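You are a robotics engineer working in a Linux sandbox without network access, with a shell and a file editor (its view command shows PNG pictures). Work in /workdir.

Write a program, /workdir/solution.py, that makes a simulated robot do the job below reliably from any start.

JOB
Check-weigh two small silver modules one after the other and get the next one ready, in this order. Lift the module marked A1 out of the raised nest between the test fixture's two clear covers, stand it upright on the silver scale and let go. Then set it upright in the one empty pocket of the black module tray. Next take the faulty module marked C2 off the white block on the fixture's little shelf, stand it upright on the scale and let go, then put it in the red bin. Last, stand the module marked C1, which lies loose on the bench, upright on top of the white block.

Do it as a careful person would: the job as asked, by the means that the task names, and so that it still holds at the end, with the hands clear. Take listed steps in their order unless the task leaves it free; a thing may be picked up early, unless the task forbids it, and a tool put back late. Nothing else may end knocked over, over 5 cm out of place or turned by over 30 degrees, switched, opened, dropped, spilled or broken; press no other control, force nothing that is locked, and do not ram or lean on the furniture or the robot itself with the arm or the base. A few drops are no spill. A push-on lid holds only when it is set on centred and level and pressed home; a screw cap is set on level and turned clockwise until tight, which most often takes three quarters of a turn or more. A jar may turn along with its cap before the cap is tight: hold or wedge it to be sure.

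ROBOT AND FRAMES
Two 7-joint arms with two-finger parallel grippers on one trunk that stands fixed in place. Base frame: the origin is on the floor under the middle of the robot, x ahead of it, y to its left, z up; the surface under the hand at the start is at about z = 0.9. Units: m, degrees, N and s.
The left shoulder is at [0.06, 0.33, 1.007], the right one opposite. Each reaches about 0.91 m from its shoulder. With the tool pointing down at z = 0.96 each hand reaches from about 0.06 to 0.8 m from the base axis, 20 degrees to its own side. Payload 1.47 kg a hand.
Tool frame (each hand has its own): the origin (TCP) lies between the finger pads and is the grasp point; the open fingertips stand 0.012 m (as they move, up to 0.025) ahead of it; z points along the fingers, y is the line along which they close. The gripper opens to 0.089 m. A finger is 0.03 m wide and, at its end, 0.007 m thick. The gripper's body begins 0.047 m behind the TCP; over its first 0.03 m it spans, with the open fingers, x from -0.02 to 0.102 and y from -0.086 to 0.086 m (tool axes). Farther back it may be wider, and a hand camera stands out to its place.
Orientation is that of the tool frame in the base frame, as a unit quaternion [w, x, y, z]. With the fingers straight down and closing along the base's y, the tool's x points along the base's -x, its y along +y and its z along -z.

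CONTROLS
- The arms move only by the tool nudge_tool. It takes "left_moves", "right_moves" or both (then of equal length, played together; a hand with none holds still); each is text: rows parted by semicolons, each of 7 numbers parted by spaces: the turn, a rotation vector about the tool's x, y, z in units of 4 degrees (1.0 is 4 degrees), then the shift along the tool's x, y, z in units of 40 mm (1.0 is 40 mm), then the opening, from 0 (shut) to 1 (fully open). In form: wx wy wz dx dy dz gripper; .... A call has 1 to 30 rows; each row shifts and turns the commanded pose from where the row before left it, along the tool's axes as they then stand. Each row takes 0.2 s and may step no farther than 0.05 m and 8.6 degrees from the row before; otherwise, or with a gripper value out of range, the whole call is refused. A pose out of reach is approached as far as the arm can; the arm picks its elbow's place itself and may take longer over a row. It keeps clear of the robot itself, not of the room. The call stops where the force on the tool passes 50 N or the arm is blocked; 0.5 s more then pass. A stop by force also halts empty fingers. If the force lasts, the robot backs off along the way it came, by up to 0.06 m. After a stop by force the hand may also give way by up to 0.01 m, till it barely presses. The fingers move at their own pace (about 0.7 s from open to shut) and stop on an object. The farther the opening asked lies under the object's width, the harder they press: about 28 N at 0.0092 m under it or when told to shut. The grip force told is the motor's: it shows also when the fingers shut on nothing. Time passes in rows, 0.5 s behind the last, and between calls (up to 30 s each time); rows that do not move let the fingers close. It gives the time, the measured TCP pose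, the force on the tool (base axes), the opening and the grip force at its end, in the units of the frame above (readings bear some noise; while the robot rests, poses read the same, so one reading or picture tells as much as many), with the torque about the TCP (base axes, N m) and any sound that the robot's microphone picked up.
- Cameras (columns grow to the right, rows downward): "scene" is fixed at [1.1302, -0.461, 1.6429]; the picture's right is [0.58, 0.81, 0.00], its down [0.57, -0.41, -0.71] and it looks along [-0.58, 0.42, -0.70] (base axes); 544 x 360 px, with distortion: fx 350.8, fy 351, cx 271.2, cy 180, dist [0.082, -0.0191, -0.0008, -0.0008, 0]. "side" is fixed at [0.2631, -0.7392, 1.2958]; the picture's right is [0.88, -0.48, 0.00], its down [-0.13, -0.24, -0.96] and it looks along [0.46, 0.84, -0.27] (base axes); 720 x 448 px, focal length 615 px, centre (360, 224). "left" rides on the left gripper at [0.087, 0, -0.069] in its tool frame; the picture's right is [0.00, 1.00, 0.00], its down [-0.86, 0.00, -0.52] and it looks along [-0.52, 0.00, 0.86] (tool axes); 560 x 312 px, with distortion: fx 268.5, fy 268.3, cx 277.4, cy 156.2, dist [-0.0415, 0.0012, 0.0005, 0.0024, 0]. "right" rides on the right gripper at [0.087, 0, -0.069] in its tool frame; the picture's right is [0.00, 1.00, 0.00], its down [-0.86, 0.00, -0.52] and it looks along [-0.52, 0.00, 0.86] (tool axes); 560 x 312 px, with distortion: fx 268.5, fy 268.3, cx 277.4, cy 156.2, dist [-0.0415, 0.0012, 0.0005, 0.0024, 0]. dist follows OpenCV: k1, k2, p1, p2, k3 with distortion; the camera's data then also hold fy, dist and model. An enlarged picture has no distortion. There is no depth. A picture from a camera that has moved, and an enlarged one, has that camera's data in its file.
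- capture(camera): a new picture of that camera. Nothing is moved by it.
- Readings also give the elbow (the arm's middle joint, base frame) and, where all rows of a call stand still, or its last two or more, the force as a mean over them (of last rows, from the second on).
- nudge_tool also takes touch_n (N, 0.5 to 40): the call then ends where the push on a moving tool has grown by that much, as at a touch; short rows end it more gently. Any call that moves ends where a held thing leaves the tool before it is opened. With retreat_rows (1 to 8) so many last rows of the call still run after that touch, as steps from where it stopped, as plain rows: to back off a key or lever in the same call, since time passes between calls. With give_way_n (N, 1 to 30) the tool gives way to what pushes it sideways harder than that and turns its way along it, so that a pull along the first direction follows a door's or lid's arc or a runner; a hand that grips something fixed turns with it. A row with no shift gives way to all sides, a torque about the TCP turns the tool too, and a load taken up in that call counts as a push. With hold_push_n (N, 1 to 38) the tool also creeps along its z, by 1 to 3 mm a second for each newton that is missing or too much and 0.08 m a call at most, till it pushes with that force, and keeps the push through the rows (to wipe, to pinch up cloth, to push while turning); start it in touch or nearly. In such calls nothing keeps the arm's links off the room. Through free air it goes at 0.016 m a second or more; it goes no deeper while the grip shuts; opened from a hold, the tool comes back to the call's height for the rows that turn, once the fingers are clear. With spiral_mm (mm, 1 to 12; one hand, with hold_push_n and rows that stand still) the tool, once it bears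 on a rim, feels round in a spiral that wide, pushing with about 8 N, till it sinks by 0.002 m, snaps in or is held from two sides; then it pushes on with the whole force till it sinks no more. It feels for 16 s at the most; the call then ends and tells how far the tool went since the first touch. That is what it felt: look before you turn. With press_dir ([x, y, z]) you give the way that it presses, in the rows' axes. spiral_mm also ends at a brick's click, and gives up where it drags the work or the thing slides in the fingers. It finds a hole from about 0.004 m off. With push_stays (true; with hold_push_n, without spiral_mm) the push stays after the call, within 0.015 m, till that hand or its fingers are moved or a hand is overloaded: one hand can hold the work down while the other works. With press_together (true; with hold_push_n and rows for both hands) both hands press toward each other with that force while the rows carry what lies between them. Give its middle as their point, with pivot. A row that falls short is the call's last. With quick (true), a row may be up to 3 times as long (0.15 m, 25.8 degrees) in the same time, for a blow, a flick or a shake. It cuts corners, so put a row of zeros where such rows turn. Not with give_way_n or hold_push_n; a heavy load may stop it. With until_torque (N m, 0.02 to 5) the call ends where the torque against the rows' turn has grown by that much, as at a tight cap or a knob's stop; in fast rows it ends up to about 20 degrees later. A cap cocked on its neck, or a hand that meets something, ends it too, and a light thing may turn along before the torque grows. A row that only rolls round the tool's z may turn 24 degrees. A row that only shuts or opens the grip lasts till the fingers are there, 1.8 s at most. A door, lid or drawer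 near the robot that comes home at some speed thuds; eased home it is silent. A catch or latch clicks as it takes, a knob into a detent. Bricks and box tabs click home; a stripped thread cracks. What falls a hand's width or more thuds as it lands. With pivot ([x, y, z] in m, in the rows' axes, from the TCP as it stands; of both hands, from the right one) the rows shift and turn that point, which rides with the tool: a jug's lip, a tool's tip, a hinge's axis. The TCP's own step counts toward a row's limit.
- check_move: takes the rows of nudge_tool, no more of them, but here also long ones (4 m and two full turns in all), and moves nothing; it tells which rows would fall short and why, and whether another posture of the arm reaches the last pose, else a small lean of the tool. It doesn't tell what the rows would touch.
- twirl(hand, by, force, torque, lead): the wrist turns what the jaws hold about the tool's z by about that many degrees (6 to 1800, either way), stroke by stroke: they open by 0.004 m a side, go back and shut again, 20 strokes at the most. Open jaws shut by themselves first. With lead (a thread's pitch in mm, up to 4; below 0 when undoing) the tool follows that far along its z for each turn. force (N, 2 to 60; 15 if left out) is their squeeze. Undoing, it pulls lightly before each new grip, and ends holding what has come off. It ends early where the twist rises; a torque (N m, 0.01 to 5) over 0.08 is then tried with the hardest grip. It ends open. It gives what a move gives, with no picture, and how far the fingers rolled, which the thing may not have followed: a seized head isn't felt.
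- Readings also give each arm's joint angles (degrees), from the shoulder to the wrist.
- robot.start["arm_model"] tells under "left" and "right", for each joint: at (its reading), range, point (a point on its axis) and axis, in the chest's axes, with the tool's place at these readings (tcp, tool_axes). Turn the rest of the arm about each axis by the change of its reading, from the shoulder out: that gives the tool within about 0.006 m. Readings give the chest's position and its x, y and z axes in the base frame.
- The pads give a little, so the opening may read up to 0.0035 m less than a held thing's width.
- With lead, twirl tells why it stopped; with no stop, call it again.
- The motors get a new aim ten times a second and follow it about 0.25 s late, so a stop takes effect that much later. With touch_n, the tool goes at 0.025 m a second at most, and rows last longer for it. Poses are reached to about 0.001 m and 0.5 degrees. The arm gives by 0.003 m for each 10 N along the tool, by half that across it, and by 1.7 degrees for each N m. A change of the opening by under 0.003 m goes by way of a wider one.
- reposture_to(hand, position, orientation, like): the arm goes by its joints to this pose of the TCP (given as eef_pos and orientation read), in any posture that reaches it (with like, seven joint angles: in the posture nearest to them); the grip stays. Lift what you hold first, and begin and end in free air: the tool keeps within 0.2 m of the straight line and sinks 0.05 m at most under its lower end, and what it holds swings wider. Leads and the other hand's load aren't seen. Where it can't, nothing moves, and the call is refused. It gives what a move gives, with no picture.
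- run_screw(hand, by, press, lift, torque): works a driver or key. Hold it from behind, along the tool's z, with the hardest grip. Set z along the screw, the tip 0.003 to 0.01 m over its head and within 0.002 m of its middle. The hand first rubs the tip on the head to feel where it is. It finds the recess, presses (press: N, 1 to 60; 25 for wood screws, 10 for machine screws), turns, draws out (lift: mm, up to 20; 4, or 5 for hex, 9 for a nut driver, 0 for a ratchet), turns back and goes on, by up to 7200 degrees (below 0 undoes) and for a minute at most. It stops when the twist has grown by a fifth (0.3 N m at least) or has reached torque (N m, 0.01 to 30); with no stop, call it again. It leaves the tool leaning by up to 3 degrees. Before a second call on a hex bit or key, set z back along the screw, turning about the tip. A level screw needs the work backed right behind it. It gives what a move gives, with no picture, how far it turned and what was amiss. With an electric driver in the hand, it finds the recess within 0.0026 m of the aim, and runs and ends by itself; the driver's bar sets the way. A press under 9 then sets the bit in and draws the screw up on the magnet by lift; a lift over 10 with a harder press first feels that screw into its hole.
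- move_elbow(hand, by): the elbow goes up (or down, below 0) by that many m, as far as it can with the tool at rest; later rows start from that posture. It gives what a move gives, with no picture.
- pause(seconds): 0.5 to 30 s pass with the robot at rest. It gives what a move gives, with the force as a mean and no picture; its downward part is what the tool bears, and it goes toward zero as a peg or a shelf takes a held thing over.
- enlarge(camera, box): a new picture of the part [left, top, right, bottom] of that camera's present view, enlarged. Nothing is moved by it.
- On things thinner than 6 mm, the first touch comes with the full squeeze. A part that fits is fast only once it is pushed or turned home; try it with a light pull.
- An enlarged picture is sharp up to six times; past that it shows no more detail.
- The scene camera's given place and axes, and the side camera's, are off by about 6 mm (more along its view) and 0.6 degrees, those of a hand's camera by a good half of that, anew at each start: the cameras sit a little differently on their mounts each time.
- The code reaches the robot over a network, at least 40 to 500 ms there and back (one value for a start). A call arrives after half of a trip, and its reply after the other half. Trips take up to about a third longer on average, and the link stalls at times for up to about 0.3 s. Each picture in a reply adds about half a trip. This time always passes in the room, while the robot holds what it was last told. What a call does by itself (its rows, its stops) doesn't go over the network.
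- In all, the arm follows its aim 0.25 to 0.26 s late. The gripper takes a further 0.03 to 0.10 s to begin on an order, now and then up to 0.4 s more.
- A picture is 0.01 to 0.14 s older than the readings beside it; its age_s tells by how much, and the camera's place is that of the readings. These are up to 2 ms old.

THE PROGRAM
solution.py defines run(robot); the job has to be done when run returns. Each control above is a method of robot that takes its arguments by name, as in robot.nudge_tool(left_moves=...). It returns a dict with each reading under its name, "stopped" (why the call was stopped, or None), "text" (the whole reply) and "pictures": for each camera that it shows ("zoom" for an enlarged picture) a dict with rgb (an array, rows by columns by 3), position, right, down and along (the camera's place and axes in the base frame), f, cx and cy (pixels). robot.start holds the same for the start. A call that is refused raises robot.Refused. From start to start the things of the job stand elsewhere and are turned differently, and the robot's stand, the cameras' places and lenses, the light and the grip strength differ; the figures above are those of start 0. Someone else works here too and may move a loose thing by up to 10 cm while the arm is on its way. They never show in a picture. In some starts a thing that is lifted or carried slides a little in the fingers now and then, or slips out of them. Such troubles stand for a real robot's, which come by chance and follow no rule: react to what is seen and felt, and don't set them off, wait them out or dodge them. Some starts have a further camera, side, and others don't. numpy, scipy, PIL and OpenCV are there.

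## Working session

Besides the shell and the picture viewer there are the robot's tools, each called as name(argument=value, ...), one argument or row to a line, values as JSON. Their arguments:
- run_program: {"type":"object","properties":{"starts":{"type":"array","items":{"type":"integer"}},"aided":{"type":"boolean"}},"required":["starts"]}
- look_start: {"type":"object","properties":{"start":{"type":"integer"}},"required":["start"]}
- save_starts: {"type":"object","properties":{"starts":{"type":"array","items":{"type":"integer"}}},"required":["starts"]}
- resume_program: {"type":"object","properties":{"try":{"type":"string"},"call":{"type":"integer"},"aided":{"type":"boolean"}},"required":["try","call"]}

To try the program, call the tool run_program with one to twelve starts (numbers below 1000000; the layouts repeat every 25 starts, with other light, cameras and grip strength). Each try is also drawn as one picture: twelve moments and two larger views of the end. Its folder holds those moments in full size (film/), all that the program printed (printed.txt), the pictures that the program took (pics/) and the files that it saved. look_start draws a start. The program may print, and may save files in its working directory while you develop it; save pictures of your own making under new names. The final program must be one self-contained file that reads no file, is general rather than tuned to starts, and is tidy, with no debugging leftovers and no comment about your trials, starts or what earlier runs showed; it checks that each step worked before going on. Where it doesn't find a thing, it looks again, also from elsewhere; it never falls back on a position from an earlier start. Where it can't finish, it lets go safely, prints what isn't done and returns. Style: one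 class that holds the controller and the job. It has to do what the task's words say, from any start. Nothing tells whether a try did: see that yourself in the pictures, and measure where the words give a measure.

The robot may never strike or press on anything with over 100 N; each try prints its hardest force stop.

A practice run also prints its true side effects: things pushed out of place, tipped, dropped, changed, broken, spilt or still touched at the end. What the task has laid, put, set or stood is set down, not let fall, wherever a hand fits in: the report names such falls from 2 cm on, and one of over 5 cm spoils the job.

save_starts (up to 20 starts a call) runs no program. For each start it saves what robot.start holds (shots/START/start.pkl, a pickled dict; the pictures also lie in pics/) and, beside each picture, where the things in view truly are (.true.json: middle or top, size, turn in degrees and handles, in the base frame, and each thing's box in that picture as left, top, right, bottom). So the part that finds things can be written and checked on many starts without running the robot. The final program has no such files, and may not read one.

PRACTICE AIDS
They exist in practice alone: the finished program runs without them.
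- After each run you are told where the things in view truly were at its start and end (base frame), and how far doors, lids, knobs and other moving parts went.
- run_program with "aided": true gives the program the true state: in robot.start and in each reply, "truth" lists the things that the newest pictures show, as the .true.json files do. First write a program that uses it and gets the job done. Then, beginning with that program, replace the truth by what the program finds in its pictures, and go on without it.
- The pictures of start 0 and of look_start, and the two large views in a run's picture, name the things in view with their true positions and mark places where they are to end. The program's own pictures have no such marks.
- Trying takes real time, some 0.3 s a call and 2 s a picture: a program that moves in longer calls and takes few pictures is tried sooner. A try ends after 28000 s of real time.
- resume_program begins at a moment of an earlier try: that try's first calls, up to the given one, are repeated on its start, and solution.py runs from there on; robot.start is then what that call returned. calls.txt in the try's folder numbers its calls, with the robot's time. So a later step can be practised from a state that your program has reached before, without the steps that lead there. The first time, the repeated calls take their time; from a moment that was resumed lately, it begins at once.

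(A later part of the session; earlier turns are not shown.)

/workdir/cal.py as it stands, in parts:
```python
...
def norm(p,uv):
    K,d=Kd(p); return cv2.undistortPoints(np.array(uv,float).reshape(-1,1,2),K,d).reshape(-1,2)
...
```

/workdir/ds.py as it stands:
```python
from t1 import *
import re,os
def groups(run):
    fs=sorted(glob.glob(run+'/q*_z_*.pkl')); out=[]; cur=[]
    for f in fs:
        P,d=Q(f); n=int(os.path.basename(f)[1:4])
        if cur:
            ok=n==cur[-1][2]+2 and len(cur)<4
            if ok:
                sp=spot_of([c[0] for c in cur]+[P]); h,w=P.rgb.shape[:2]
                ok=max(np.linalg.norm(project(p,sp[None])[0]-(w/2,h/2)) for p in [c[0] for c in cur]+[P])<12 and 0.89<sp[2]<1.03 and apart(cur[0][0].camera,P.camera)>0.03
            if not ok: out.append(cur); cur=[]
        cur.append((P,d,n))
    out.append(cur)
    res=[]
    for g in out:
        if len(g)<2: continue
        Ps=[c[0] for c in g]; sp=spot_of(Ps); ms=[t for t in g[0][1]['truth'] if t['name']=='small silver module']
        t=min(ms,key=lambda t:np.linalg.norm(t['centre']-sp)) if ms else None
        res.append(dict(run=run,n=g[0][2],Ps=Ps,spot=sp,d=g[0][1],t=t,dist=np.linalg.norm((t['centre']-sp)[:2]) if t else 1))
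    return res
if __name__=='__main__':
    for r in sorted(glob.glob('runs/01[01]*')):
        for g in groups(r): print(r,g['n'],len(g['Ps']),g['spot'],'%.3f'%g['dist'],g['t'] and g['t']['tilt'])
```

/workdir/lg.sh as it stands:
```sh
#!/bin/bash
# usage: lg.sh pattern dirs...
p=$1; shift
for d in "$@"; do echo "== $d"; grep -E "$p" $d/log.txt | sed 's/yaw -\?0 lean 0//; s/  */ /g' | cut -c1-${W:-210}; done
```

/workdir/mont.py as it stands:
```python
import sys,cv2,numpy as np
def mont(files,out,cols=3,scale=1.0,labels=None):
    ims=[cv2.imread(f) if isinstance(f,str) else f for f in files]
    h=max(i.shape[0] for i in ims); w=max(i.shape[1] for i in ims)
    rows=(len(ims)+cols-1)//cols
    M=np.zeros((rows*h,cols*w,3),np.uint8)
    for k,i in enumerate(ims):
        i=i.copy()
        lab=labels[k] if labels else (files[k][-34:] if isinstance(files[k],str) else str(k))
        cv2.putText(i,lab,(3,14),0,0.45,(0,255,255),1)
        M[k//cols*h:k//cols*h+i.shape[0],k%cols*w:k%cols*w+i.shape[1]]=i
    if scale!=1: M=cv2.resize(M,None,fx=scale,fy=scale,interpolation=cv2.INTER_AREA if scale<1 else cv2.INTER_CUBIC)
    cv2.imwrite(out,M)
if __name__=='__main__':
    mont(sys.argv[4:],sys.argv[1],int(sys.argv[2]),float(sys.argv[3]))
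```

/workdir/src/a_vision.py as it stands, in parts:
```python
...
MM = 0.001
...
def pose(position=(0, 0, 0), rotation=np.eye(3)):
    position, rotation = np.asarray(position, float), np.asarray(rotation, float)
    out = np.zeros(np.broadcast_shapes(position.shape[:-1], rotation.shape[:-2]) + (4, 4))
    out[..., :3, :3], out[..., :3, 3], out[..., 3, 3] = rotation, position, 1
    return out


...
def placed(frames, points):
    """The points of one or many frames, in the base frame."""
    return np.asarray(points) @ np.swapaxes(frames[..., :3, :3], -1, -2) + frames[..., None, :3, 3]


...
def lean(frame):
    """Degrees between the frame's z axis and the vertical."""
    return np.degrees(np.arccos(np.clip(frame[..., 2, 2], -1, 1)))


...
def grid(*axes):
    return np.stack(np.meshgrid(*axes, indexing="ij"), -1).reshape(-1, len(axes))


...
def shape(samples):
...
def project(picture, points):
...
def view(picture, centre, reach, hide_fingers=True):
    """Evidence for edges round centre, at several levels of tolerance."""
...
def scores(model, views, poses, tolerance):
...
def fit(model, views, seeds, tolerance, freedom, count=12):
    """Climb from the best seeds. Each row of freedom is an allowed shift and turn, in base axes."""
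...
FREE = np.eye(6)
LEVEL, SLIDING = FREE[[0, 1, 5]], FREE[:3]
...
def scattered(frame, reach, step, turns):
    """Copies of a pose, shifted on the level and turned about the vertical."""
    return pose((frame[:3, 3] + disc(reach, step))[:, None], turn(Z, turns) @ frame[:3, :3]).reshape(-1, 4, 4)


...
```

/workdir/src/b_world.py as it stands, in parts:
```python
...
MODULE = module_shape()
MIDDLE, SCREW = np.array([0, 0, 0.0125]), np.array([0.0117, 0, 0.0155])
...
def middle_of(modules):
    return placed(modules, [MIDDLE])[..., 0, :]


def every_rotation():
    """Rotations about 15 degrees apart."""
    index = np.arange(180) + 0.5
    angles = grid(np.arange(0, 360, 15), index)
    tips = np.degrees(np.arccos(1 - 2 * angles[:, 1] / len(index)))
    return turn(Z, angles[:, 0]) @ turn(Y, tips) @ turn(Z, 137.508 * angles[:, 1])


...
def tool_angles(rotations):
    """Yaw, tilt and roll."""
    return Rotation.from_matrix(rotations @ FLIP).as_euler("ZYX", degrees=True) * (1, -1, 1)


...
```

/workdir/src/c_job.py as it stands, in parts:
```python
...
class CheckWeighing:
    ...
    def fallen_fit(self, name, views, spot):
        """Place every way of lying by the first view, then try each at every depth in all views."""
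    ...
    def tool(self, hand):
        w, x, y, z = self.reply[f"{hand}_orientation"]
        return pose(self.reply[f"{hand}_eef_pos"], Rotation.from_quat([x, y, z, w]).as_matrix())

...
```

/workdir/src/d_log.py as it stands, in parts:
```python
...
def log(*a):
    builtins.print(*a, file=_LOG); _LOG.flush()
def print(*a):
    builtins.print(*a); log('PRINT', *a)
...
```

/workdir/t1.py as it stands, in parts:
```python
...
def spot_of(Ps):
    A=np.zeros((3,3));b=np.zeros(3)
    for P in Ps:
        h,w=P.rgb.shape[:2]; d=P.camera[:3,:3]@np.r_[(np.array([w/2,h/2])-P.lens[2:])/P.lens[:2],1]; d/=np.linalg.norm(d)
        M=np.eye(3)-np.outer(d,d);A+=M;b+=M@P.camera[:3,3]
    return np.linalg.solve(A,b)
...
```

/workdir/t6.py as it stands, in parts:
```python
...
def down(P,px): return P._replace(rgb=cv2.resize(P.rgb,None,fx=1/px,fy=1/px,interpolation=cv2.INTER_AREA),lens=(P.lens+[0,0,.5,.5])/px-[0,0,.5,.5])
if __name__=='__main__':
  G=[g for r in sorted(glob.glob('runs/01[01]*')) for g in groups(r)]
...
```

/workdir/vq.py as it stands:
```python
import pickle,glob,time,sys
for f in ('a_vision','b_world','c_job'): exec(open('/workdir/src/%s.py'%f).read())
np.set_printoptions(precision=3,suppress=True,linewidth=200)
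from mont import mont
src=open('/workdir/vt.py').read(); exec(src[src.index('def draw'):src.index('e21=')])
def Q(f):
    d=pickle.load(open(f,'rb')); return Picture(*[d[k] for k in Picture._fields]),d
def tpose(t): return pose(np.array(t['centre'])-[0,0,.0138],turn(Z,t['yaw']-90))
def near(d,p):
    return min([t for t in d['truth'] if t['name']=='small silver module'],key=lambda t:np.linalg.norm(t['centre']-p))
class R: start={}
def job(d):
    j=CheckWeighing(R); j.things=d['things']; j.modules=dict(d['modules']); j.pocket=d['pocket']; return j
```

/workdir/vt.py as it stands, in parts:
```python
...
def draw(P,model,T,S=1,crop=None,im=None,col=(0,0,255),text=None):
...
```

run_program(
  starts=[12,13,15,16],
  aided=true,
)

```text
start 12: the program ran to its end; ended at 1026 s after 394 calls; force stops 0; side effects: spare module tipped; picture: runs/013_start12/film.png
truly, at the start (base frame, m): small silver module middle [0.848, -0.229, 0.96], turned 90.0 degrees; bench scale pan top [0.5, -0.05, 0.918], turned -90.0 degrees; corner tray pocket top [0.622, 0.117, 0.904], turned -90.0 degrees; small silver module middle [0.649, -0.08, 0.987], turned 90.0 degrees; red reject bin top [0.369, 0.159, 0.902], turned 82.0 degrees; small silver module middle [0.55, -0.206, 0.914], turned 111.0 degrees; white setting block middle [0.649, -0.08, 0.964], turned 90.0 degrees; red reject bin middle [0.369, 0.159, 0.927], turned 82.0 degrees; bench scale middle [0.482, -0.05, 0.909], turned -90.0 degrees; bench scale tare button middle [0.396, -0.105, 0.919], slid to -0.0 (shut 0.0, open 0.002); small silver module middle [0.622, 0.173, 0.918], turned -88.0 degrees; small silver module middle [0.622, 0.228, 0.918], turned -90.0 degrees; small silver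 module middle [0.622, 0.283, 0.918], turned -92.0 degrees; black module tray middle [0.652, 0.2, 0.906], turned -90.0 degrees; small silver module middle [0.682, 0.118, 0.918], turned -87.0 degrees; small silver module middle [0.682, 0.173, 0.918], turned -89.0 degrees
truly, at the end (base frame, m): small silver module middle [0.621, 0.117, 0.918], turned -89.0 degrees; bench scale pan top [0.5, -0.05, 0.918], turned -90.0 degrees; corner tray pocket top [0.622, 0.118, 0.904], turned -90.0 degrees; small silver module middle [0.557, -0.037, 0.933], turned -14.0 degrees; red reject bin top [0.369, 0.159, 0.902], turned 82.0 degrees; small silver module middle [0.55, -0.206, 0.914], turned 111.0 degrees; white setting block middle [0.649, -0.08, 0.964], turned 90.0 degrees; red reject bin middle [0.369, 0.159, 0.927], turned 82.0 degrees; small silver module middle [0.622, 0.283, 0.918], turned -92.0 degrees; bench scale tare button middle [0.396, -0.105, 0.919], slid to -0.0 (shut 0.0, open 0.002); small silver module middle [0.622, 0.228, 0.918], turned -90.0 degrees; green circuit board middle [0.638, 0.581, 0.91], turned 93.0 degrees
truly, parts that move: bench scale tare button slides from 0 (shut) to 2 (open) mm: -0 at the start, -0 to -0 on the way, -0 at the end; insulation test cover turns from 0 (shut) to 100 (open) degrees: -0 at the start, -0 to -0 on the way, -0 at the end; right clamp lever turns from 0 (shut) to 59 (open) degrees: -0 at the start, -0 to -0 on the way, -0 at the end; right clamp bar turns from -3 (shut) to 90 (open) degrees: -1 at the start, -1 to -1 on the way, -1 at the end; programming cover turns from 0 (shut) to 100 (open) degrees: -0 at the start, -0 to -0 on the way, -0 at the end; test probe slides from 0 (shut) to 12 (open) mm: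 -0 at the start, -0 to -0 on the way, -0 at the end; red emergency stop slides from 0 (shut) to 8 (open) mm: 0 at the start, 0 to 0 on the way, 0 at the end; white reset key slides from 0 (shut) to 4 (open) mm: -0 at the start, -0 to -0 on the way, -0 at the end
The module slipped out of the fingers.
A1 rests at the scale.
The module slipped out of the fingers.
A1 rests at the tray.
The module slipped out of the fingers.
Not done: C2 to the scale, C2 to the bin, C1 to the block. Stopped because C2 was not found.

start 13: the program ran to its end; ended at 269 s after 111 calls; force stops 0; side effects: module tipped; picture: runs/013_start13/film.png
truly, at the start (base frame, m): small silver module middle [0.848, -0.279, 0.96], turned 90.0 degrees; bench scale pan top [0.524, -0.1, 0.918], turned -90.0 degrees; corner tray pocket top [0.646, 0.067, 0.904], turned -90.0 degrees; small silver module middle [0.649, -0.13, 0.987], turned 90.0 degrees; red reject bin top [0.414, 0.304, 0.902], turned -180.0 degrees; small silver module middle [0.581, -0.279, 0.915], turned 42.0 degrees; white setting block middle [0.649, -0.13, 0.964], turned 90.0 degrees; bench scale tare button middle [0.42, -0.155, 0.919], slid to -0.0 (shut 0.0, open 0.002); red reject bin middle [0.414, 0.304, 0.927], turned -180.0 degrees; bench scale middle [0.506, -0.1, 0.909], turned -90.0 degrees; small silver module middle [0.646, 0.123, 0.918], turned -88.0 degrees; small silver module middle [0.646, 0.178, 0.918], turned -90.0 degrees; small silver module middle [0.646, 0.233, 0.918], turned -92.0 degrees; black module tray middle [0.676, 0.15, 0.906], turned -90.0 degrees; small silver module middle [0.706, 0.123, 0.918], turned -89.0 degrees; small silver module middle [0.706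, 0.068, 0.918], turned -87.0 degrees
truly, at the end (base frame, m): small silver module middle [0.743, -0.307, 0.917], turned 90.0 degrees; bench scale pan top [0.524, -0.1, 0.918], turned -90.0 degrees; corner tray pocket top [0.646, 0.067, 0.904], turned -90.0 degrees; small silver module middle [0.649, -0.13, 0.987], turned 90.0 degrees; red reject bin top [0.414, 0.304, 0.902], turned -180.0 degrees; small silver module middle [0.581, -0.279, 0.915], turned 42.0 degrees; white setting block middle [0.649, -0.13, 0.964], turned 90.0 degrees; red reject bin middle [0.414, 0.304, 0.927], turned -180.0 degrees; bench scale tare button middle [0.42, -0.155, 0.919], slid to -0.0 (shut 0.0, open 0.002); green circuit board middle [0.662, 0.531, 0.91], turned 93.0 degrees
truly, parts that move: bench scale tare button slides from 0 (shut) to 2 (open) mm: -0 at the start, -0 to -0 on the way, -0 at the end; right clamp lever turns from 0 (shut) to 59 (open) degrees: -0 at the start, -0 to -0 on the way, -0 at the end; insulation test cover turns from 0 (shut) to 100 (open) degrees: -0 at the start, -0 to -0 on the way, -0 at the end; right clamp bar turns from -3 (shut) to 90 (open) degrees: -1 at the start, -1 to -1 on the way, -1 at the end; test probe slides from 0 (shut) to 12 (open) mm: -0 at the start, -0 to -0 on the way, -0 at the end; red emergency stop slides from 0 (shut) to 8 (open) mm: 0 at the start, 0 to 0 on the way, 0 at the end; white reset key slides from 0 (shut) to 4 (open) mm: -0 at the start, -0 to -0 on the way, -0 at the end; yellow insulation key slides from 0 (shut) to 4 (open) mm: -0 at the start, -0 to -0 on the way, -0 at the end
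The module slipped out of the fingers.
Not done: A1 to the scale, A1 to the tray, C2 to the scale, C2 to the bin, C1 to the block. Stopped because A1 lies where it cannot be gripped.

start 15: the program ran to its end; ended at 779 s after 452 calls; force stops 0; side effects: none; picture: runs/013_start15/film.png
truly, at the start (base frame, m): small silver module middle [0.848, -0.179, 0.96], turned 90.0 degrees; bench scale pan top [0.515, 0.0, 0.918], turned -90.0 degrees; corner tray pocket top [0.637, 0.168, 0.904], turned -90.0 degrees; small silver module middle [0.649, -0.03, 0.987], turned 90.0 degrees; red reject bin top [0.387, 0.337, 0.902], turned -148.0 degrees; small silver module middle [0.579, -0.155, 0.914], turned 19.0 degrees; white setting block middle [0.649, -0.03, 0.964], turned 90.0 degrees; red reject bin middle [0.387, 0.337, 0.927], turned -148.0 degrees; bench scale tare button middle [0.411, -0.055, 0.919], slid to -0.0 (shut 0.0, open 0.002); bench scale middle [0.497, 0.0, 0.909], turned -90.0 degrees
truly, at the end (base frame, m): small silver module middle [0.638, 0.169, 0.918], turned -91.0 degrees; bench scale pan top [0.515, 0.0, 0.918], turned -90.0 degrees; corner tray pocket top [0.637, 0.168, 0.904], turned -90.0 degrees; small silver module middle [0.387, 0.337, 0.918], turned -149.0 degrees; red reject bin top [0.387, 0.337, 0.902], turned -148.0 degrees; small silver module middle [0.648, -0.03, 0.987], turned -90.0 degrees; white setting block middle [0.649, -0.03, 0.964], turned 90.0 degrees; red reject bin middle [0.387, 0.337, 0.927], turned -148.0 degrees; small silver module middle [0.637, 0.333, 0.918], turned -92.0 degrees; small silver module middle [0.637, 0.278, 0.918], turned -90.0 degrees
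truly, parts that move: bench scale tare button slides from 0 (shut) to 2 (open) mm: -0 at the start, -0 to -0 on the way, -0 at the end; insulation test cover turns from 0 (shut) to 100 (open) degrees: -0 at the start, -0 to -0 on the way, -0 at the end; programming cover turns from 0 (shut) to 100 (open) degrees: -0 at the start, -0 to -0 on the way, -0 at the end; right clamp lever turns from 0 (shut) to 59 (open) degrees: -0 at the start, -0 to -0 on the way, -0 at the end; test probe slides from 0 (shut) to 12 (open) mm: -0 at the start, -0 to -0 on the way, -0 at the end; right clamp bar turns from -3 (shut) to 90 (open) degrees: -1 at the start, -1 to -1 on the way, -1 at the end; red emergency stop slides from 0 (shut) to 8 (open) mm: 0 at the start, 0 to 0 on the way, 0 at the end; white reset key slides from 0 (shut) to 4 (open) mm: -0 at the start, -0 to -0 on the way, -0 at the end
The module slipped out of the fingers.
A1 rests at the scale.
The module slipped out of the fingers.
A1 rests at the tray.
The module slipped out of the fingers.
C2 rests at the scale.
The module slipped out of the fingers.
C2 rests at the bin.
The module slipped out of the fingers.
C1 rests at the block.
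A1 rests at the tray.
C2 rests at the bin.
Done: A1 and C2 are weighed, A1 is in the tray, C2 in the bin and C1 on the block.

start 16: the program ran to its end; ended at 867 s after 517 calls; force stops 0; side effects: none; picture: runs/013_start16/film.png
truly, at the start (base frame, m): small silver module middle [0.898, -0.279, 0.96], turned 90.0 degrees; bench scale pan top [0.567, -0.1, 0.918], turned -90.0 degrees; corner tray pocket top [0.689, 0.067, 0.904], turned -90.0 degrees; small silver module middle [0.699, -0.13, 0.987], turned 90.0 degrees; red reject bin top [0.397, 0.17, 0.902], turned -116.0 degrees; small silver module middle [0.599, -0.27, 0.914], turned 90.0 degrees; white setting block middle [0.699, -0.13, 0.964], turned 90.0 degrees; red reject bin middle [0.397, 0.17, 0.927], turned -116.0 degrees; bench scale middle [0.549, -0.1, 0.909], turned -90.0 degrees; bench scale tare button middle [0.463, -0.155, 0.919], slid to -0.0 (shut 0.0, open 0.002); small silver module middle [0.689, 0.123, 0.918], turned -88.0 degrees; small silver module middle [0.689, 0.178, 0.918], turned -90.0 degrees; small silver module middle [0.689, 0.233, 0.918], turned -92.0 degrees
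truly, at the end (base frame, m): small silver module middle [0.687, 0.069, 0.918], turned -90.0 degrees; bench scale pan top [0.567, -0.1, 0.918], turned -90.0 degrees; corner tray pocket top [0.689, 0.068, 0.904], turned -90.0 degrees; small silver module middle [0.398, 0.169, 0.918], turned 64.0 degrees; red reject bin top [0.397, 0.17, 0.902], turned -116.0 degrees; small silver module middle [0.7, -0.129, 0.987], turned 92.0 degrees; white setting block middle [0.699, -0.129, 0.964], turned 91.0 degrees; red reject bin middle [0.397, 0.17, 0.927], turned -116.0 degrees; bench scale tare button middle [0.463, -0.155, 0.919], slid to -0.0 (shut 0.0, open 0.002)
truly, parts that move: bench scale tare button slides from 0 (shut) to 2 (open) mm: -0 at the start, -0 to -0 on the way, -0 at the end; right clamp lever turns from 0 (shut) to 59 (open) degrees: -0 at the start, -0 to -0 on the way, -0 at the end; right clamp bar turns from -3 (shut) to 90 (open) degrees: -1 at the start, -1 to -1 on the way, -1 at the end; insulation test cover turns from 0 (shut) to 100 (open) degrees: -0 at the start, -0 to -0 on the way, -0 at the end; red emergency stop slides from 0 (shut) to 8 (open) mm: 0 at the start, 0 to 0 on the way, 0 at the end; white reset key slides from 0 (shut) to 4 (open) mm: -0 at the start, -0 to -0 on the way, -0 at the end; yellow insulation key slides from 0 (shut) to 4 (open) mm: -0 at the start, -0 to -0 on the way, -0 at the end; programming cover turns from 0 (shut) to 100 (open) degrees: -0 at the start, -0 to -0 on the way, -0 at the end
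The module slipped out of the fingers.
The module slipped out of the fingers.
The module slipped out of the fingers.
A1 rests at the scale.
The module slipped out of the fingers.
A1 rests at the tray.
The module slipped out of the fingers.
C2 rests at the scale.
The module slipped out of the fingers.
C2 rests at the bin.
The module slipped out of the fingers.
C1 rests at the block.
A1 rests at the tray.
C2 rests at the bin.
Done: A1 and C2 are weighed, A1 is in the tray, C2 in the bin and C1 on the block.
```

```bash
cd /workdir; W=175 ./lg.sh 'LOCATED.*lean [1-9][0-9]|DROPPED|PLAN.*ASIDE|PICK False|MOVE|fallen|TRUE' runs/013_start{13,15,16}; sed -n '/DROPPED (.C2/,$p' runs/013_start12/log.txt | grep -v pic | cut -c1-120 | head -30
```

```text
== runs/013_start13
DROPPED ('A1', 'scale') 7 at [ 0.696 -0.263 0.996] t 103.8
 fit <genexpr><fallen_fit module 0.112 [ 0.747 -0.309 0.91 ] yaw -91 lean 24 v4 n19968 3.6s
 fit <genexpr><fallen_fit module 0.267 [ 0.758 -0.306 0.917] yaw -90 lean 91 v4 n79248 7.4s
 fit <genexpr><fallen_fit module 0.126 [ 0.748 -0.307 0.915] yaw -73 lean 118 v4 n13104 3.1s
LOCATED A1 [ 0.744 -0.306 0.917] yaw -90 lean 91 true [0.743, -0.307, 0.917] yaw 0 tilt 90 err [ 1. 0.8 -0.3] t 153.1
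PLAN A1 scale right ASIDE w 0.039 tool [ 1. 5. -6.] -> [-0. 4. -0.] goal [ 0.54 -0.378 0.916] lean 90 tips [[-0.0, 2.7, 32.3], [-0.0, 5.0, 2.3]] 26.4s
PICK False op 0.0541 true [0.743, -0.307, 0.917] yaw 0 tilt 90 err [ 1. 0.8 -0.3] [ 8 42 -7 55 -2 78 3]
 fit <genexpr><fallen_fit module 0.124 [ 0.744 -0.315 0.922] yaw -89 lean 49 v4 n19968 2.9s
 fit <genexpr><fallen_fit module 0.268 [ 0.758 -0.306 0.916] yaw -90 lean 90 v4 n79248 5.8s
 fit <genexpr><fallen_fit module 0.123 [ 0.746 -0.306 0.914] yaw -80 lean 116 v4 n13104 2.3s
LOCATED A1 [ 0.744 -0.306 0.916] yaw -90 lean 90 true [0.743, -0.307, 0.917] yaw 0 tilt 90 err [ 1. 0.8 -0.7] t 235.1
== runs/013_start15
DROPPED ('A1', 'scale') 2 at [ 0.79 -0.174 1.012] t 107.3
 fit <genexpr><fallen_fit module 0.108 [ 0.87 -0.167 0.932] yaw -112 lean 55 v4 n38400 6.6s
 fit <genexpr><fallen_fit module 0.275 [ 0.855 -0.198 0.963] yaw 26 lean 95 v4 n152400 12.3s
 fit <genexpr><fallen_fit module 0.275 [ 0.855 -0.198 0.964] yaw 26 lean 95 v4 n25200 3.4s
LOCATED A1 [ 0.849 -0.186 0.962] yaw 26 lean 95 true [0.849, -0.186, 0.963] yaw -174 tilt 96 err [ 0.1 0.5 -0.8] t 163.0
PLAN A1 scale right ASIDE w 0.027 tool [30. 35. -6.] -> [-0. 37. 0.] goal [ 0.52 -0.32 0.916] lean 90 tips [[-9.1, 2.9, 12.5], [14.8, -15.2, 12.5]] 32.0s
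 fit <genexpr><fallen_fit module 0.118 [ 0.521 -0.303 0.898] yaw -86 lean 31 v4 n3072 1.9s
 fit <genexpr><fallen_fit module 0.256 [ 0.52 -0.319 0.913] yaw 0 lean 89 v4 n12192 2.8s
 fit <genexpr><fallen_fit module 0.204 [ 0.519 -0.321 0.914] yaw -0 lean 97 v4 n2016 2.4s
LOCATED A1 [ 0.52 -0.306 0.913] yaw 0 lean 89 true [0.52, -0.306, 0.915] yaw -90 tilt 90 err [-0.2 0.5 -1.7] t 272.6
PLAN A1 scale right ASIDE w 0.039 tool [-101. 59. 14.] -> [-0. -9. -0.] goal [ 0.52 -0.32 0.904] lean 20 tips [[-0.0, 5.5, 5.5], [-0.0, -20.8, -8.9]] 20.4s
DROPPED ('A1', 'tray') 7 at [0.639 0.159 0.97 ] t 408.8
PLAN A1 tray left ASIDE w 0.039 tool [89. 5. -0.] -> [-0. 5. 0.] goal [0.52 0.16 0.9 ] lean 0 tips [[-0.0, 14.3, 3.4], [0.0, -15.6, 6.0]] 10.7s
DROPPED ('C2', 'scale') 5 at [ 0.52 -0.016 0.963] t 543.5
DROPPED ('C2', 'bin') 14 at [0.448 0.172 0.962] t 591.8
DROPPED ('C1', 'block') 8 at [ 0.558 -0.148 0.966] t 691.9
== runs/013_start16
DROPPED ('A1', 'scale') 12 at [ 0.643 -0.23 0.98 ] t 105.7
 MOVE move right err [ 15.8 -36.3 0.8] at [ 0.575 -0.134 0.963] ('stopped in row 17 (right hand): the held thing left the tool; the commanded pose is now the measured one', ar
 fit <genexpr><fallen_fit module 0.092 [ 0.546 -0.159 0.899] yaw 93 lean 28 v4 n7680 2.3s
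 fit <genexpr><fallen_fit module 0.089 [ 0.516 -0.209 0.917] yaw -91 lean 53 v4 n30480 4.7s
 fit <genexpr><fallen_fit module 0.066 [ 0.556 -0.159 0.919] yaw 177 lean 131 v4 n5040 2.6s
 fit <genexpr><fallen_fit module 0.107 [ 0.674 -0.239 0.905] yaw 119 lean 2 v4 n19968 3.0s
 fit <genexpr><fallen_fit module 0.106 [ 0.673 -0.24 0.911] yaw -55 lean 46 v4 n79248 7.2s
 fit <genexpr><fallen_fit module 0.230 [ 0.671 -0.235 0.928] yaw 120 lean 178 v4 n13104 2.5s
LOCATED A1 [ 0.67 -0.235 0.914] yaw 120 lean 178 true [0.67, -0.236, 0.916] yaw -59 tilt 180 err [ 0.5 1.1 -1.7] t 205.6
PLAN A1 scale right ASIDE w 0.039 tool [31. 60. -1.] -> [ -0. -28. -0.] goal [ 0.58 -0.356 0.916] lean 90 tips [[-0.0, -3.5, 20.8], [0.0, 10.5, -5.7]] 28.3s
 fit <genexpr><fallen_fit module 0.121 [ 0.57 -0.353 0.907] yaw 92 lean 20 v4 n3072 1.8s
 fit <genexpr><fallen_fit module 0.304 [ 0.581 -0.356 0.914] yaw 89 lean 91 v4 n12192 2.3s
 fit <genexpr><fallen_fit module 0.304 [ 0.581 -0.356 0.914] yaw 89 lean 91 v4 n2016 2.0s
LOCATED A1 [ 0.568 -0.356 0.914] yaw 89 lean 91 true [0.568, -0.357, 0.915] yaw -1 tilt 90 err [-0.4 1.2 -0.8] t 305.3
PLAN A1 scale right ASIDE w 0.039 tool [-13. 59. 14.] -> [ -0. -11. 0.] goal [ 0.58 -0.356 0.904] lean 20 tips [[0.0, 6.6, 7.3], [-0.0, -19.2, -8.0]] 18.1s
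 MOVE move right err [ -10.7 -204.6 1. ] at [ 0.558 -0.302 0.964] ('stopped in row 8 (right hand): the held thing left the tool; the commanded pose is now the measured one', a
PICK False op 0.046 true [0.612, -0.147, 0.932] yaw -182 tilt 0 err [-49.7 48.5 0.3] [40 39 2 57 -5 80 42]
DROPPED ('A1', 'tray') 7 at [ 0.653 -0.015 0.972] t 478.4
DROPPED ('C2', 'scale') 6 at [ 0.555 -0.109 0.964] t 555.4
DROPPED ('C2', 'bin') 10 at [0.523 0.006 0.96 ] t 599.2
DROPPED ('C1', 'block') 12 at [ 0.686 -0.128 1.016] t 682.3
 fit <genexpr><fallen_fit module 0.129 [ 0.679 -0.109 0.955] yaw -94 lean 17 v4 n36864 4.0s
 fit <genexpr><fallen_fit module 0.122 [ 0.706 -0.103 0.953] yaw 146 lean 77 v4 n146304 11.2s
 fit <genexpr><fallen_fit module 0.126 [ 0.713 -0.107 0.969] yaw -87 lean 168 v4 n24192 3.8s
 fit <genexpr><fallen_fit module 0.107 [ 0.569 -0.087 0.921] yaw 127 lean 8 v4 n7680 2.7s
 fit <genexpr><fallen_fit module 0.281 [ 0.577 -0.075 0.929] yaw 123 lean 76 v4 n30480 4.3s
 fit <genexpr><fallen_fit module 0.197 [ 0.578 -0.073 0.932] yaw 124 lean 86 v4 n5040 3.3s
LOCATED C1 [ 0.566 -0.083 0.933] yaw 123 lean 76 true [0.566, -0.084, 0.933] yaw -236 tilt 76 err [-0.3 1.1 -0.3] t 768.0
DROPPED ('C2', 'scale') 6 at [ 0.512 -0.066  0.964] t 282.9
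PRINT The module slipped out of the fingers.
  fit find<deliver scale 0.435 [ 0.483 -0.049  0.9  ] yaw 1 lean 0 v1 n7227 0.1s
  fit upright_fit<likely_spots module 0.167 [ 0.611 -0.051  0.903] yaw 1 lean 0 v1 n70368 1.3s
  fit upright_fit<inspect module 0.101 [ 0.547 -0.026  0.918] yaw 73 lean 0 v2 n4248 0.2s
  fit <genexpr><fallen_fit module 0.086 [ 0.555 -0.043  0.932] yaw -14 lean 65 v4 n7680 2.1s
  fit <genexpr><fallen_fit module 0.149 [ 0.554 -0.048  0.932] yaw -14 lean 84 v4 n30480 3.4s
  fit <genexpr><fallen_fit module 0.149 [ 0.553 -0.05   0.933] yaw -14 lean 90 v4 n5040 1.9s
  fit upright_fit<inspect module 0.112 [ 0.634 -0.091  0.973] yaw 90 lean 0 v2 n4248 0.4s
  fit <genexpr><fallen_fit module 0.119 [ 0.628 -0.107  0.947] yaw 92 lean 11 v4 n36864 3.7s
  fit <genexpr><fallen_fit module 0.109 [ 0.662 -0.063  0.958] yaw 157 lean 94 v4 n146304 9.8s
  fit <genexpr><fallen_fit module 0.103 [ 0.635 -0.057  0.955] yaw -89 lean 154 v4 n24192 3.6s
  fit upright_fit<inspect module 0.124 [0.609 0.108 0.904] yaw 90 lean 0 v2 n1872 0.4s
  fit <genexpr><fallen_fit module 0.236 [0.622 0.116 0.904] yaw -178 lean 1 v4 n19968 3.1s
  fit <genexpr><fallen_fit module 0.235 [0.622 0.116 0.904] yaw -178 lean 1 v4 n79248 7.1s
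  fit <genexpr><fallen_fit module 0.120 [0.623 0.098 0.92 ] yaw -49 lean 100 v4 n13104 2.5s
  fit upright_fit<inspect module 0.079 [0.489 0.053 0.9  ] yaw 90 lean 0 v2 n4248 0.2s
  fit <genexpr><fallen_fit module 0.084 [0.534 0.009 0.906] yaw -93 lean 32 v4 n7680 1.8s
  fit <genexpr><fallen_fit module 0.084 [0.539 0.057 0.912] yaw 98 lean 62 v4 n30480 2.7s
  fit <genexpr><fallen_fit module 0.068 [0.528 0.011 0.906] yaw -79 lean 127 v4 n5040 1.6s
  fit upright_fit<inspect module 0.109 [0.391 0.001 0.918] yaw -2 lean 0 v2 n4248 0.4s
  fit <genexpr><fallen_fit module 0.117 [ 0.392 -0.061  0.896] yaw 0 lean 20 v4 n7680 1.5s
  fit <genexpr><fallen_fit module 0.122 [ 0.408 -0.057  0.92 ] yaw 91 lean 90 v4 n30480 2.6s
  fit <genexpr><fallen_fit module 0.108 [ 0.396 -0.041  0.918] yaw -91 lean 163 v4 n5040 1.4s
  fit upright_fit<inspect module 0.102 [ 0.395 -0.056  0.918] yaw 90 lean 0 v2 n4248 0.5s
  fit <genexpr><fallen_fit module 0.111 [ 0.388 -0.054  0.899] yaw -0 lean 2 v4 n7680 3.0s
  fit <genexpr><fallen_fit module 0.108 [ 0.384 -0.057  0.913] yaw -168 lean 81 v4 n30480 4.7s
  fit <genexpr><fallen_fit module 0.092 [ 0.383 -0.045  0.912] yaw -67 lean 86 v4 n5040 2.9s
  fit upright_fit<inspect module 0.117 [ 0.759 -0.091  0.942] yaw 179 lean 0 v2 n4248 0.5s
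  fit <genexpr><fallen_fit module 0.131 [ 0.768 -0.106  0.927] yaw -93 lean 29 v4 n38400 5.2s
```

```bash
cd /workdir && cat > t7.py <<'E'
from ds import *
ims=[]
for r in sys.argv[1:]:
  G=[g for g in groups(r) if g['dist']<0.03 and g['t']['tilt']>40]
  g=G[0]; print(g['n'],g['spot'],g['t'],len(G))
  for P in (g['Ps']+g['Ps'])[:4]:
    c2=project(P,np.array([g['t']['centre']]))[0]*2.5
    im=cv2.resize(cv2.cvtColor(P.rgb,cv2.COLOR_RGB2BGR),None,fx=2.5,fy=2.5,interpolation=cv2.INTER_CUBIC)
    ims.append(cv2.getRectSubPix(im,(400,400),(float(c2[0]),float(c2[1]))))
mont(ims,'v/a.png',4,0.85)
E
python t7.py runs/013_start12 runs/013_start13; grep -A12 "^PLAN A1 scale right ASIDE" runs/013_start13/log.txt | cut -c1-170; grep -c check_move runs/013_start13/calls.txt
```

```text
72 [ 0.552 -0.036  0.948] {'name': 'small silver module', 'centre': [0.557, -0.037, 0.933], 'size': [0.032, 0.04, 0.028], 'yaw': -14.0, 'tilt': 90, 'foot_top_z': [0.914, 0.951]} 3
26 [ 0.742 -0.292  0.931] {'name': 'small silver module', 'centre': [0.743, -0.307, 0.917], 'size': [0.032, 0.04, 0.028], 'yaw': 90.0, 'tilt': 90, 'foot_top_z': [0.898, 0.935]} 2
PLAN A1 scale right ASIDE w 0.039 tool [ 1.  5. -6.] -> [-0.  4. -0.] goal [ 0.54  -0.378  0.916] lean 90 tips [[-0.0, 2.7, 32.3], [-0.0, 5.0, 2.3]] 26.4s
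  pic 33 right follow_pick
  fit follow<pick module 0.122 [ 0.757 -0.306  0.917] yaw -88 lean 91 v1 n207 0.1s
PICK False op 0.0541 true [0.743, -0.307, 0.917] yaw 0 tilt 90 err [ 1.   0.8 -0.3] [ 8 42 -7 55 -2 78  3]
  pic 34 right look_find
  fit find<deliver scale 0.363 [ 0.507 -0.099  0.9  ] yaw 0 lean 0 v1 n7227 0.1s
  pic 35 right look_likely_spots
  fit upright_fit<likely_spots module 0.163 [ 0.827 -0.305  0.949] yaw 174 lean 0 v1 n70392 1.3s
  pic 36 right survey_again_likely_spots
  pic 37 right survey_again_likely_spots
  pic 38 left survey_again_likely_spots
  pic 39 left survey_again_likely_spots
  pic 40 right look_inspect
2
```

View /workdir/v/a.png

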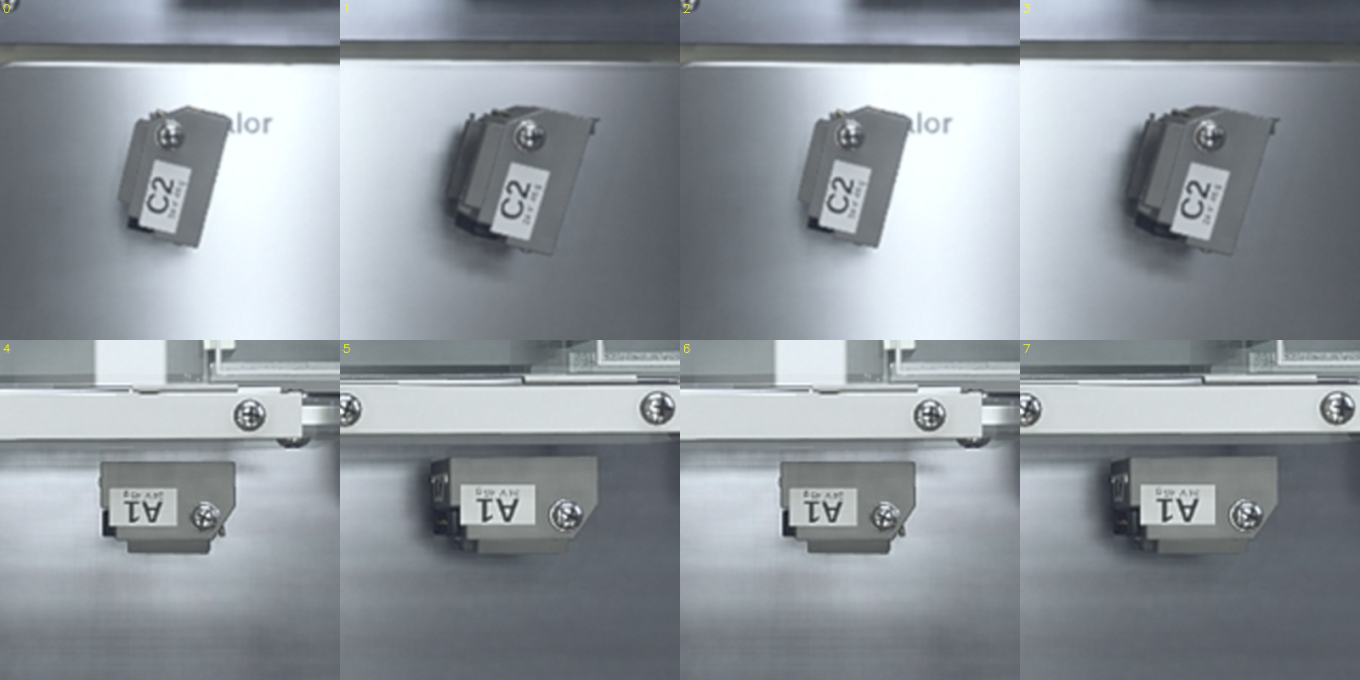

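```bash
cd /workdir && cat > t9.py <<'E'
from ds import *
Ps,ds=zip(*[Q(glob.glob('runs/013_start12/q%03d_z*'%n)[0]) for n in (72,74,76,78)]); c=np.array([0.557, -0.037, 0.933]); vs=[view(P,c,0.065) for P in Ps]
print([d['hand'] for d in ds],[P.camera[:3,3] for P in Ps],[tool_angles(P.tool[:3,:3]).round() for P in Ps])
rot=every_rotation(); f=fit(MODULE,vs[:2],pose(c-rot@MIDDLE,rot),0.003,FREE,60); print(f.score,middle_of(f.pose))
ims=[]
for P,v in zip(Ps,vs):
    g=fit(MODULE,[v],scattered(f.pose,0.008,0.002,[0]),0.002,SLIDING[:2]); print(g.score,(g.pose-f.pose)[:3,3]*1000)
    im=draw(P,MODULE,f.pose,5); c2=project(P,c[None])[0]*5; ims.append(cv2.getRectSubPix(im,(480,480),(float(c2[0]),float(c2[1]))))
mont(ims,'v/a.png',4,0.7)
E
python t9.py; grep finger runs/013_start12/log.txt | cut -c1-130; cat ortho.py | head -30
```

```text
['left', 'left', 'right', 'right'] [array([ 0.556, -0.035,  1.191]), array([0.553, 0.066, 1.192]), array([ 0.524, -0.19 ,  1.147]), array([0.463, 0.089, 1.155])] [array([ 0., 31.,  0.]), array([ 0., 31., -0.]), array([-0., 31.,  0.]), array([-0., 31.,  0.])]
0.30696675181388855 [ 0.556 -0.039  0.932]
0.3341006338596344 [ 0.67  -0.039  0.   ]
0.32553333044052124 [-0.169  0.017  0.   ]
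0.16137820482254028 [-0.89   1.295  0.   ]
0.21158944070339203 [1.447 1.601 0.   ]
  fit calibrate<set_up finger 0.480 [0.636 0.196 1.228] yaw -0 lean 149 v1 n1331 0.1s
  fit calibrate<set_up finger 0.415 [0.381 0.358 1.227] yaw 0 lean 149 v1 n1331 0.1s
  fit calibrate<set_up finger 0.457 [ 0.42  -0.158  1.234] yaw -0 lean 149 v1 n1331 0.1s
  fit calibrate<set_up finger 0.428 [ 0.679 -0.158  1.235] yaw 0 lean 149 v1 n1331 0.1s
PRINT The module slipped out of the fingers.
PRINT The module slipped out of the fingers.
PRINT The module slipped out of the fingers.
from cal import *
def project(p,X,e):
    o,C=cam(p,e);K,d=Kd(p);x=(X.reshape(-1,3)-o)@C
    a=x[:,:2]/x[:,2:];r2=(a**2).sum(1,keepdims=True)
    xy=a*(1+d[0]*r2+d[1]*r2**2)+np.c_[2*d[2]*a[:,0]*a[:,1]+d[3]*(r2[:,0]+2*a[:,0]**2),d[2]*(r2[:,0]+2*a[:,1]**2)+2*d[3]*a[:,0]*a[:,1]]
    return (xy*[K[0,0],K[1,1]]+K[:2,2]).reshape(X.shape[:-1]+(2,))
def ortho(p,e,c,z,hx,hy,res,grid=0.01):
    xs=np.arange(hx,-hx,-res);ys=np.arange(hy,-hy,-res)
    X=np.stack(np.broadcast_arrays(c[0]+xs[:,None],c[1]+ys[None,:],z),-1)
    uv=project(p,X,e).astype(np.float32)
    im=cv2.remap(cv2.cvtColor(p['rgb'],cv2.COLOR_RGB2BGR),uv[...,0],uv[...,1],cv2.INTER_CUBIC)
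    for g in np.arange(-50,51)*grid:
        k=round(g/grid)
        if abs(g)<hx:
            v=int((hx-g)/res);cv2.line(im,(0,v),(12 if k%2==0 else 6,v),(0,0,255))
            if k%2==0:cv2.putText(im,'%d'%round(g*1000),(13,v+4),0,.38,(0,0,255))
        if abs(g)<hy:
            u=int((hy-g)/res);cv2.line(im,(u,0),(u,12 if k%2==0 else 6),(0,0,255))
            if k%2==0:cv2.putText(im,'%d'%round(g*1000),(u-10,24),0,.38,(0,0,255))
    return im
```

View /workdir/v/a.png

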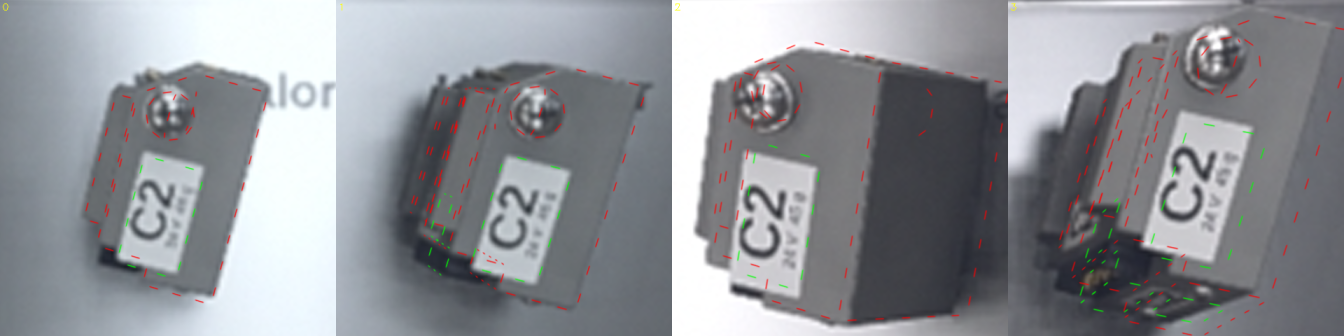

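```bash
cd /workdir && cat > ds.py <<'E'
from t1 import *
import re,os
def groups(run):
    out=[]; 
    for l in open(run+'/log.txt'):
        m=re.match(r'\s+pic (\d+) zoom',l)
        if m: out.append(int(m[1]))
        elif 'upright_fit<inspect' in l: out.insert(len(out)-2,None)
    res=[]; cur=[]
    for n in out+[None]:
        if n is not None: cur.append(n); continue
        if len(cur)>1:
            Ps,ds=zip(*[Q(glob.glob(run+'/q%03d_z*'%k)[0]) for k in cur]); sp=spot_of(Ps[:2])-0.007*Z
            ms=[t for d in ds[:2] for t in d['truth'] if t['name']=='small silver module']
            t=min(ms,key=lambda t:np.linalg.norm(t['centre']-sp)) if ms else None
            res.append(dict(run=run,n=cur[0],Ps=Ps,spot=sp,d=ds[0],hands=''.join(d['hand'][0] for d in ds),t=t,dist=np.linalg.norm((t['centre']-sp)[:2]) if t else 1))
        cur=[]
    return res
E
cat > t10.py <<'E'
from ds import *
import vq
_f=vq.fit; last=[]
def spy(*a):
    f=_f(*a); last.append(f); return f
vq.fit=spy
out=[]
for r in sys.argv[2:]:
  for g in groups(r):
    if len(g['Ps'])<3: continue
    j=job(g['d']); sp=g['spot']
    vs=[view(P,sp,0.065) for P in g['Ps']]; last.clear(); j.fallen_fit('C1',vs,sp)
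    out.append(dict(run=r,n=g['n'],fits=[tuple(f) for f in last])); pickle.dump(out,open(sys.argv[1],'wb'))
E
(OMP_NUM_THREADS=1 timeout 570 python t10.py f1.pkl runs/013_start12 &  OMP_NUM_THREADS=1 timeout 570 python t10.py f2.pkl runs/013_start1{3,5,6} runs/012_start{9,10,11}; wait); python -c "
import pickle
print(len(pickle.load(open('f1.pkl','rb'))),len(pickle.load(open('f2.pkl','rb'))))"
```

```text
15 18
```

```bash
cd /workdir && cat > t11.py <<'E'
from ds import *
F=pickle.load(open('f1.pkl','rb'))+pickle.load(open('f2.pkl','rb')); GG={}
def realigned(model,seen,frame):
    g=fit(model,[seen],scattered(frame,0.002,0.001,[0]),0.001,FREE[:2],3); o=(frame-g.pose)[:3,3]
    return seen._replace(eye=seen.eye+o,corner=seen.corner+o)
for e in F:
    if e['run'] not in GG: GG[e['run']]={g['n']:g for g in groups(e['run'])}
    g=GG[e['run']][e['n']]; vs=[view(P,g['spot'],0.065) for P in g['Ps']]
    a=[];b=[];c=[]
    for T,s in e['fits']:
        a.append((s,lean(T),T)); b.append((scores(MODULE,vs,T[None],0.0013)[0],lean(T),T))
        f=fit(MODULE,[realigned(MODULE,v,T) for v in vs],T[None],0.001,FREE,3); f=fit(MODULE,[realigned(MODULE,v,f.pose) for v in vs],f.pose[None],0.0006,FREE,3); c.append((f.score,lean(f.pose),f.pose))
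    best=[max(x,key=lambda y:y[0]) for x in (a,b,c)]
    ms=[t for t in g['d']['truth'] if t['name']=='small silver module']; ce=placed(best[2][2],[(0,0,.0138)])[0]; t=min(ms,key=lambda t:np.linalg.norm(t['centre']-ce)); er=np.linalg.norm(t['centre']-ce)
    print(e['run'][5:],e['n'],g['hands'],'TRUE %d err %.1f'%(t['tilt'],er*1000) if er<0.012 else 'false', ' '.join('%.3f/%d'%x[:2] for x in best))
E
python t11.py
```

```text
013_start12 72 llrr TRUE 90 err 0.9 0.150/90 0.200/90 0.276/89
013_start12 80 rrrr false 0.121/13 0.133/13 0.134/90
013_start12 88 llll TRUE 0 err 1.3 0.228/0 0.258/0 0.306/0
013_start12 96 llrl false 0.091/34 0.099/34 0.094/34
013_start12 104 llrl false 0.118/87 0.147/84 0.139/84
013_start12 112 llrr false 0.104/81 0.128/81 0.146/84
013_start12 120 rlrr false 0.139/86 0.165/51 0.147/50
013_start12 128 llll false 0.074/63 0.085/63 0.085/62
013_start12 136 llrr TRUE 90 err 0.8 0.130/98 0.159/98 0.291/88
013_start12 144 llll false 0.118/93 0.154/93 0.126/91
013_start12 152 llrr false 0.120/87 0.153/87 0.159/88
013_start12 160 rrrr TRUE 90 err 2.2 0.204/88 0.235/88 0.280/89
013_start12 172 llrr TRUE 90 err 1.0 0.151/92 0.191/92 0.270/89
013_start12 180 llll false 0.088/58 0.102/58 0.099/57
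013_start12 188 llll false 0.123/91 0.161/91 0.139/91
013_start13 26 rrrr TRUE 90 err 1.3 0.269/91 0.289/91 0.347/90
013_start13 41 rrrr TRUE 90 err 1.4 0.265/90 0.291/90 0.332/90
013_start15 26 rrrr TRUE 96 err 0.9 0.271/94 0.295/94 0.299/95
013_start15 43 rrrr TRUE 90 err 1.6 0.244/89 0.279/89 0.294/89
013_start16 34 rrrr false 0.100/28 0.103/28 0.113/27
013_start16 42 rrrr TRUE 180 err 2.2 0.236/178 0.255/178 0.272/178
013_start16 59 rrrr TRUE 90 err 1.5 0.303/90 0.318/90 0.334/90
013_start16 174 rrrr false 0.126/168 0.143/21 0.145/166
013_start16 182 rrrr TRUE 76 err 1.1 0.280/76 0.308/76 0.315/76
012_start9 25 lll TRUE 90 err 0.6 0.326/88 0.316/87 0.327/88
012_start9 69 llr TRUE 90 err 0.9 0.363/89 0.347/89 0.373/89
012_start9 106 rrr TRUE 118 err 2.0 0.274/120 0.292/119 0.286/119
012_start9 121 rrr TRUE 90 err 2.9 0.299/92 0.302/92 0.321/91
012_start9 135 rrr TRUE 90 err 1.6 0.342/90 0.327/90 0.349/90
012_start10 21 rrr TRUE 33 err 0.9 0.262/34 0.300/34 0.307/33
012_start10 49 rrr false 0.065/32 0.063/32 0.070/33
012_start10 55 rrr TRUE 180 err 2.7 0.200/179 0.205/179 0.228/179
012_start10 61 rrr false 0.108/42 0.120/42 0.125/44
```

```bash
cd /workdir && cat > t12.py <<'E'
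from ds import *
def ortho(P,F,z,xr,yr,px=0.5):
    xs=np.arange(xr[1],xr[0],-px); ys=np.arange(yr[1],yr[0],-px)
    pts=placed(F,grid(xs,ys,[z])*MM)
    im=cv2.remap(cv2.cvtColor(P.rgb,cv2.COLOR_RGB2BGR),project(P,pts).reshape(len(xs),len(ys),2),None,cv2.INTER_CUBIC)
    for a in range(-400,400,20):
        if xr[0]<a<xr[1]: v=int((xr[1]-a)/px); im[v,::6]=(0,0,255); cv2.putText(im,str(a),(2,v-2),0,.38,(0,255,255))
        if yr[0]<a<yr[1]: u=int((yr[1]-a)/px); im[::6,u]=(0,0,255); cv2.putText(im,str(a),(u-10,im.shape[0]-3),0,.35,(0,255,255))
    return im
if __name__=='__main__':
    ims=[]
    for n in (26,28,30):
        P,d=Q(glob.glob('runs/013_start13/q%03d_z*'%n)[0]); F=d['things']['fixture']; print((P.camera[:3,3]-F[:3,3])*1000)
        ims.append(ortho(P,F,40,(-150,-10),(-250,200),0.36))
    mont(ims,'v/a.png',1,1)
E
python t12.py
```

```text
[-105.72   -13.316  276.296]
[-105.52    85.284  276.996]
[-136.919 -163.918  236.4  ]
```

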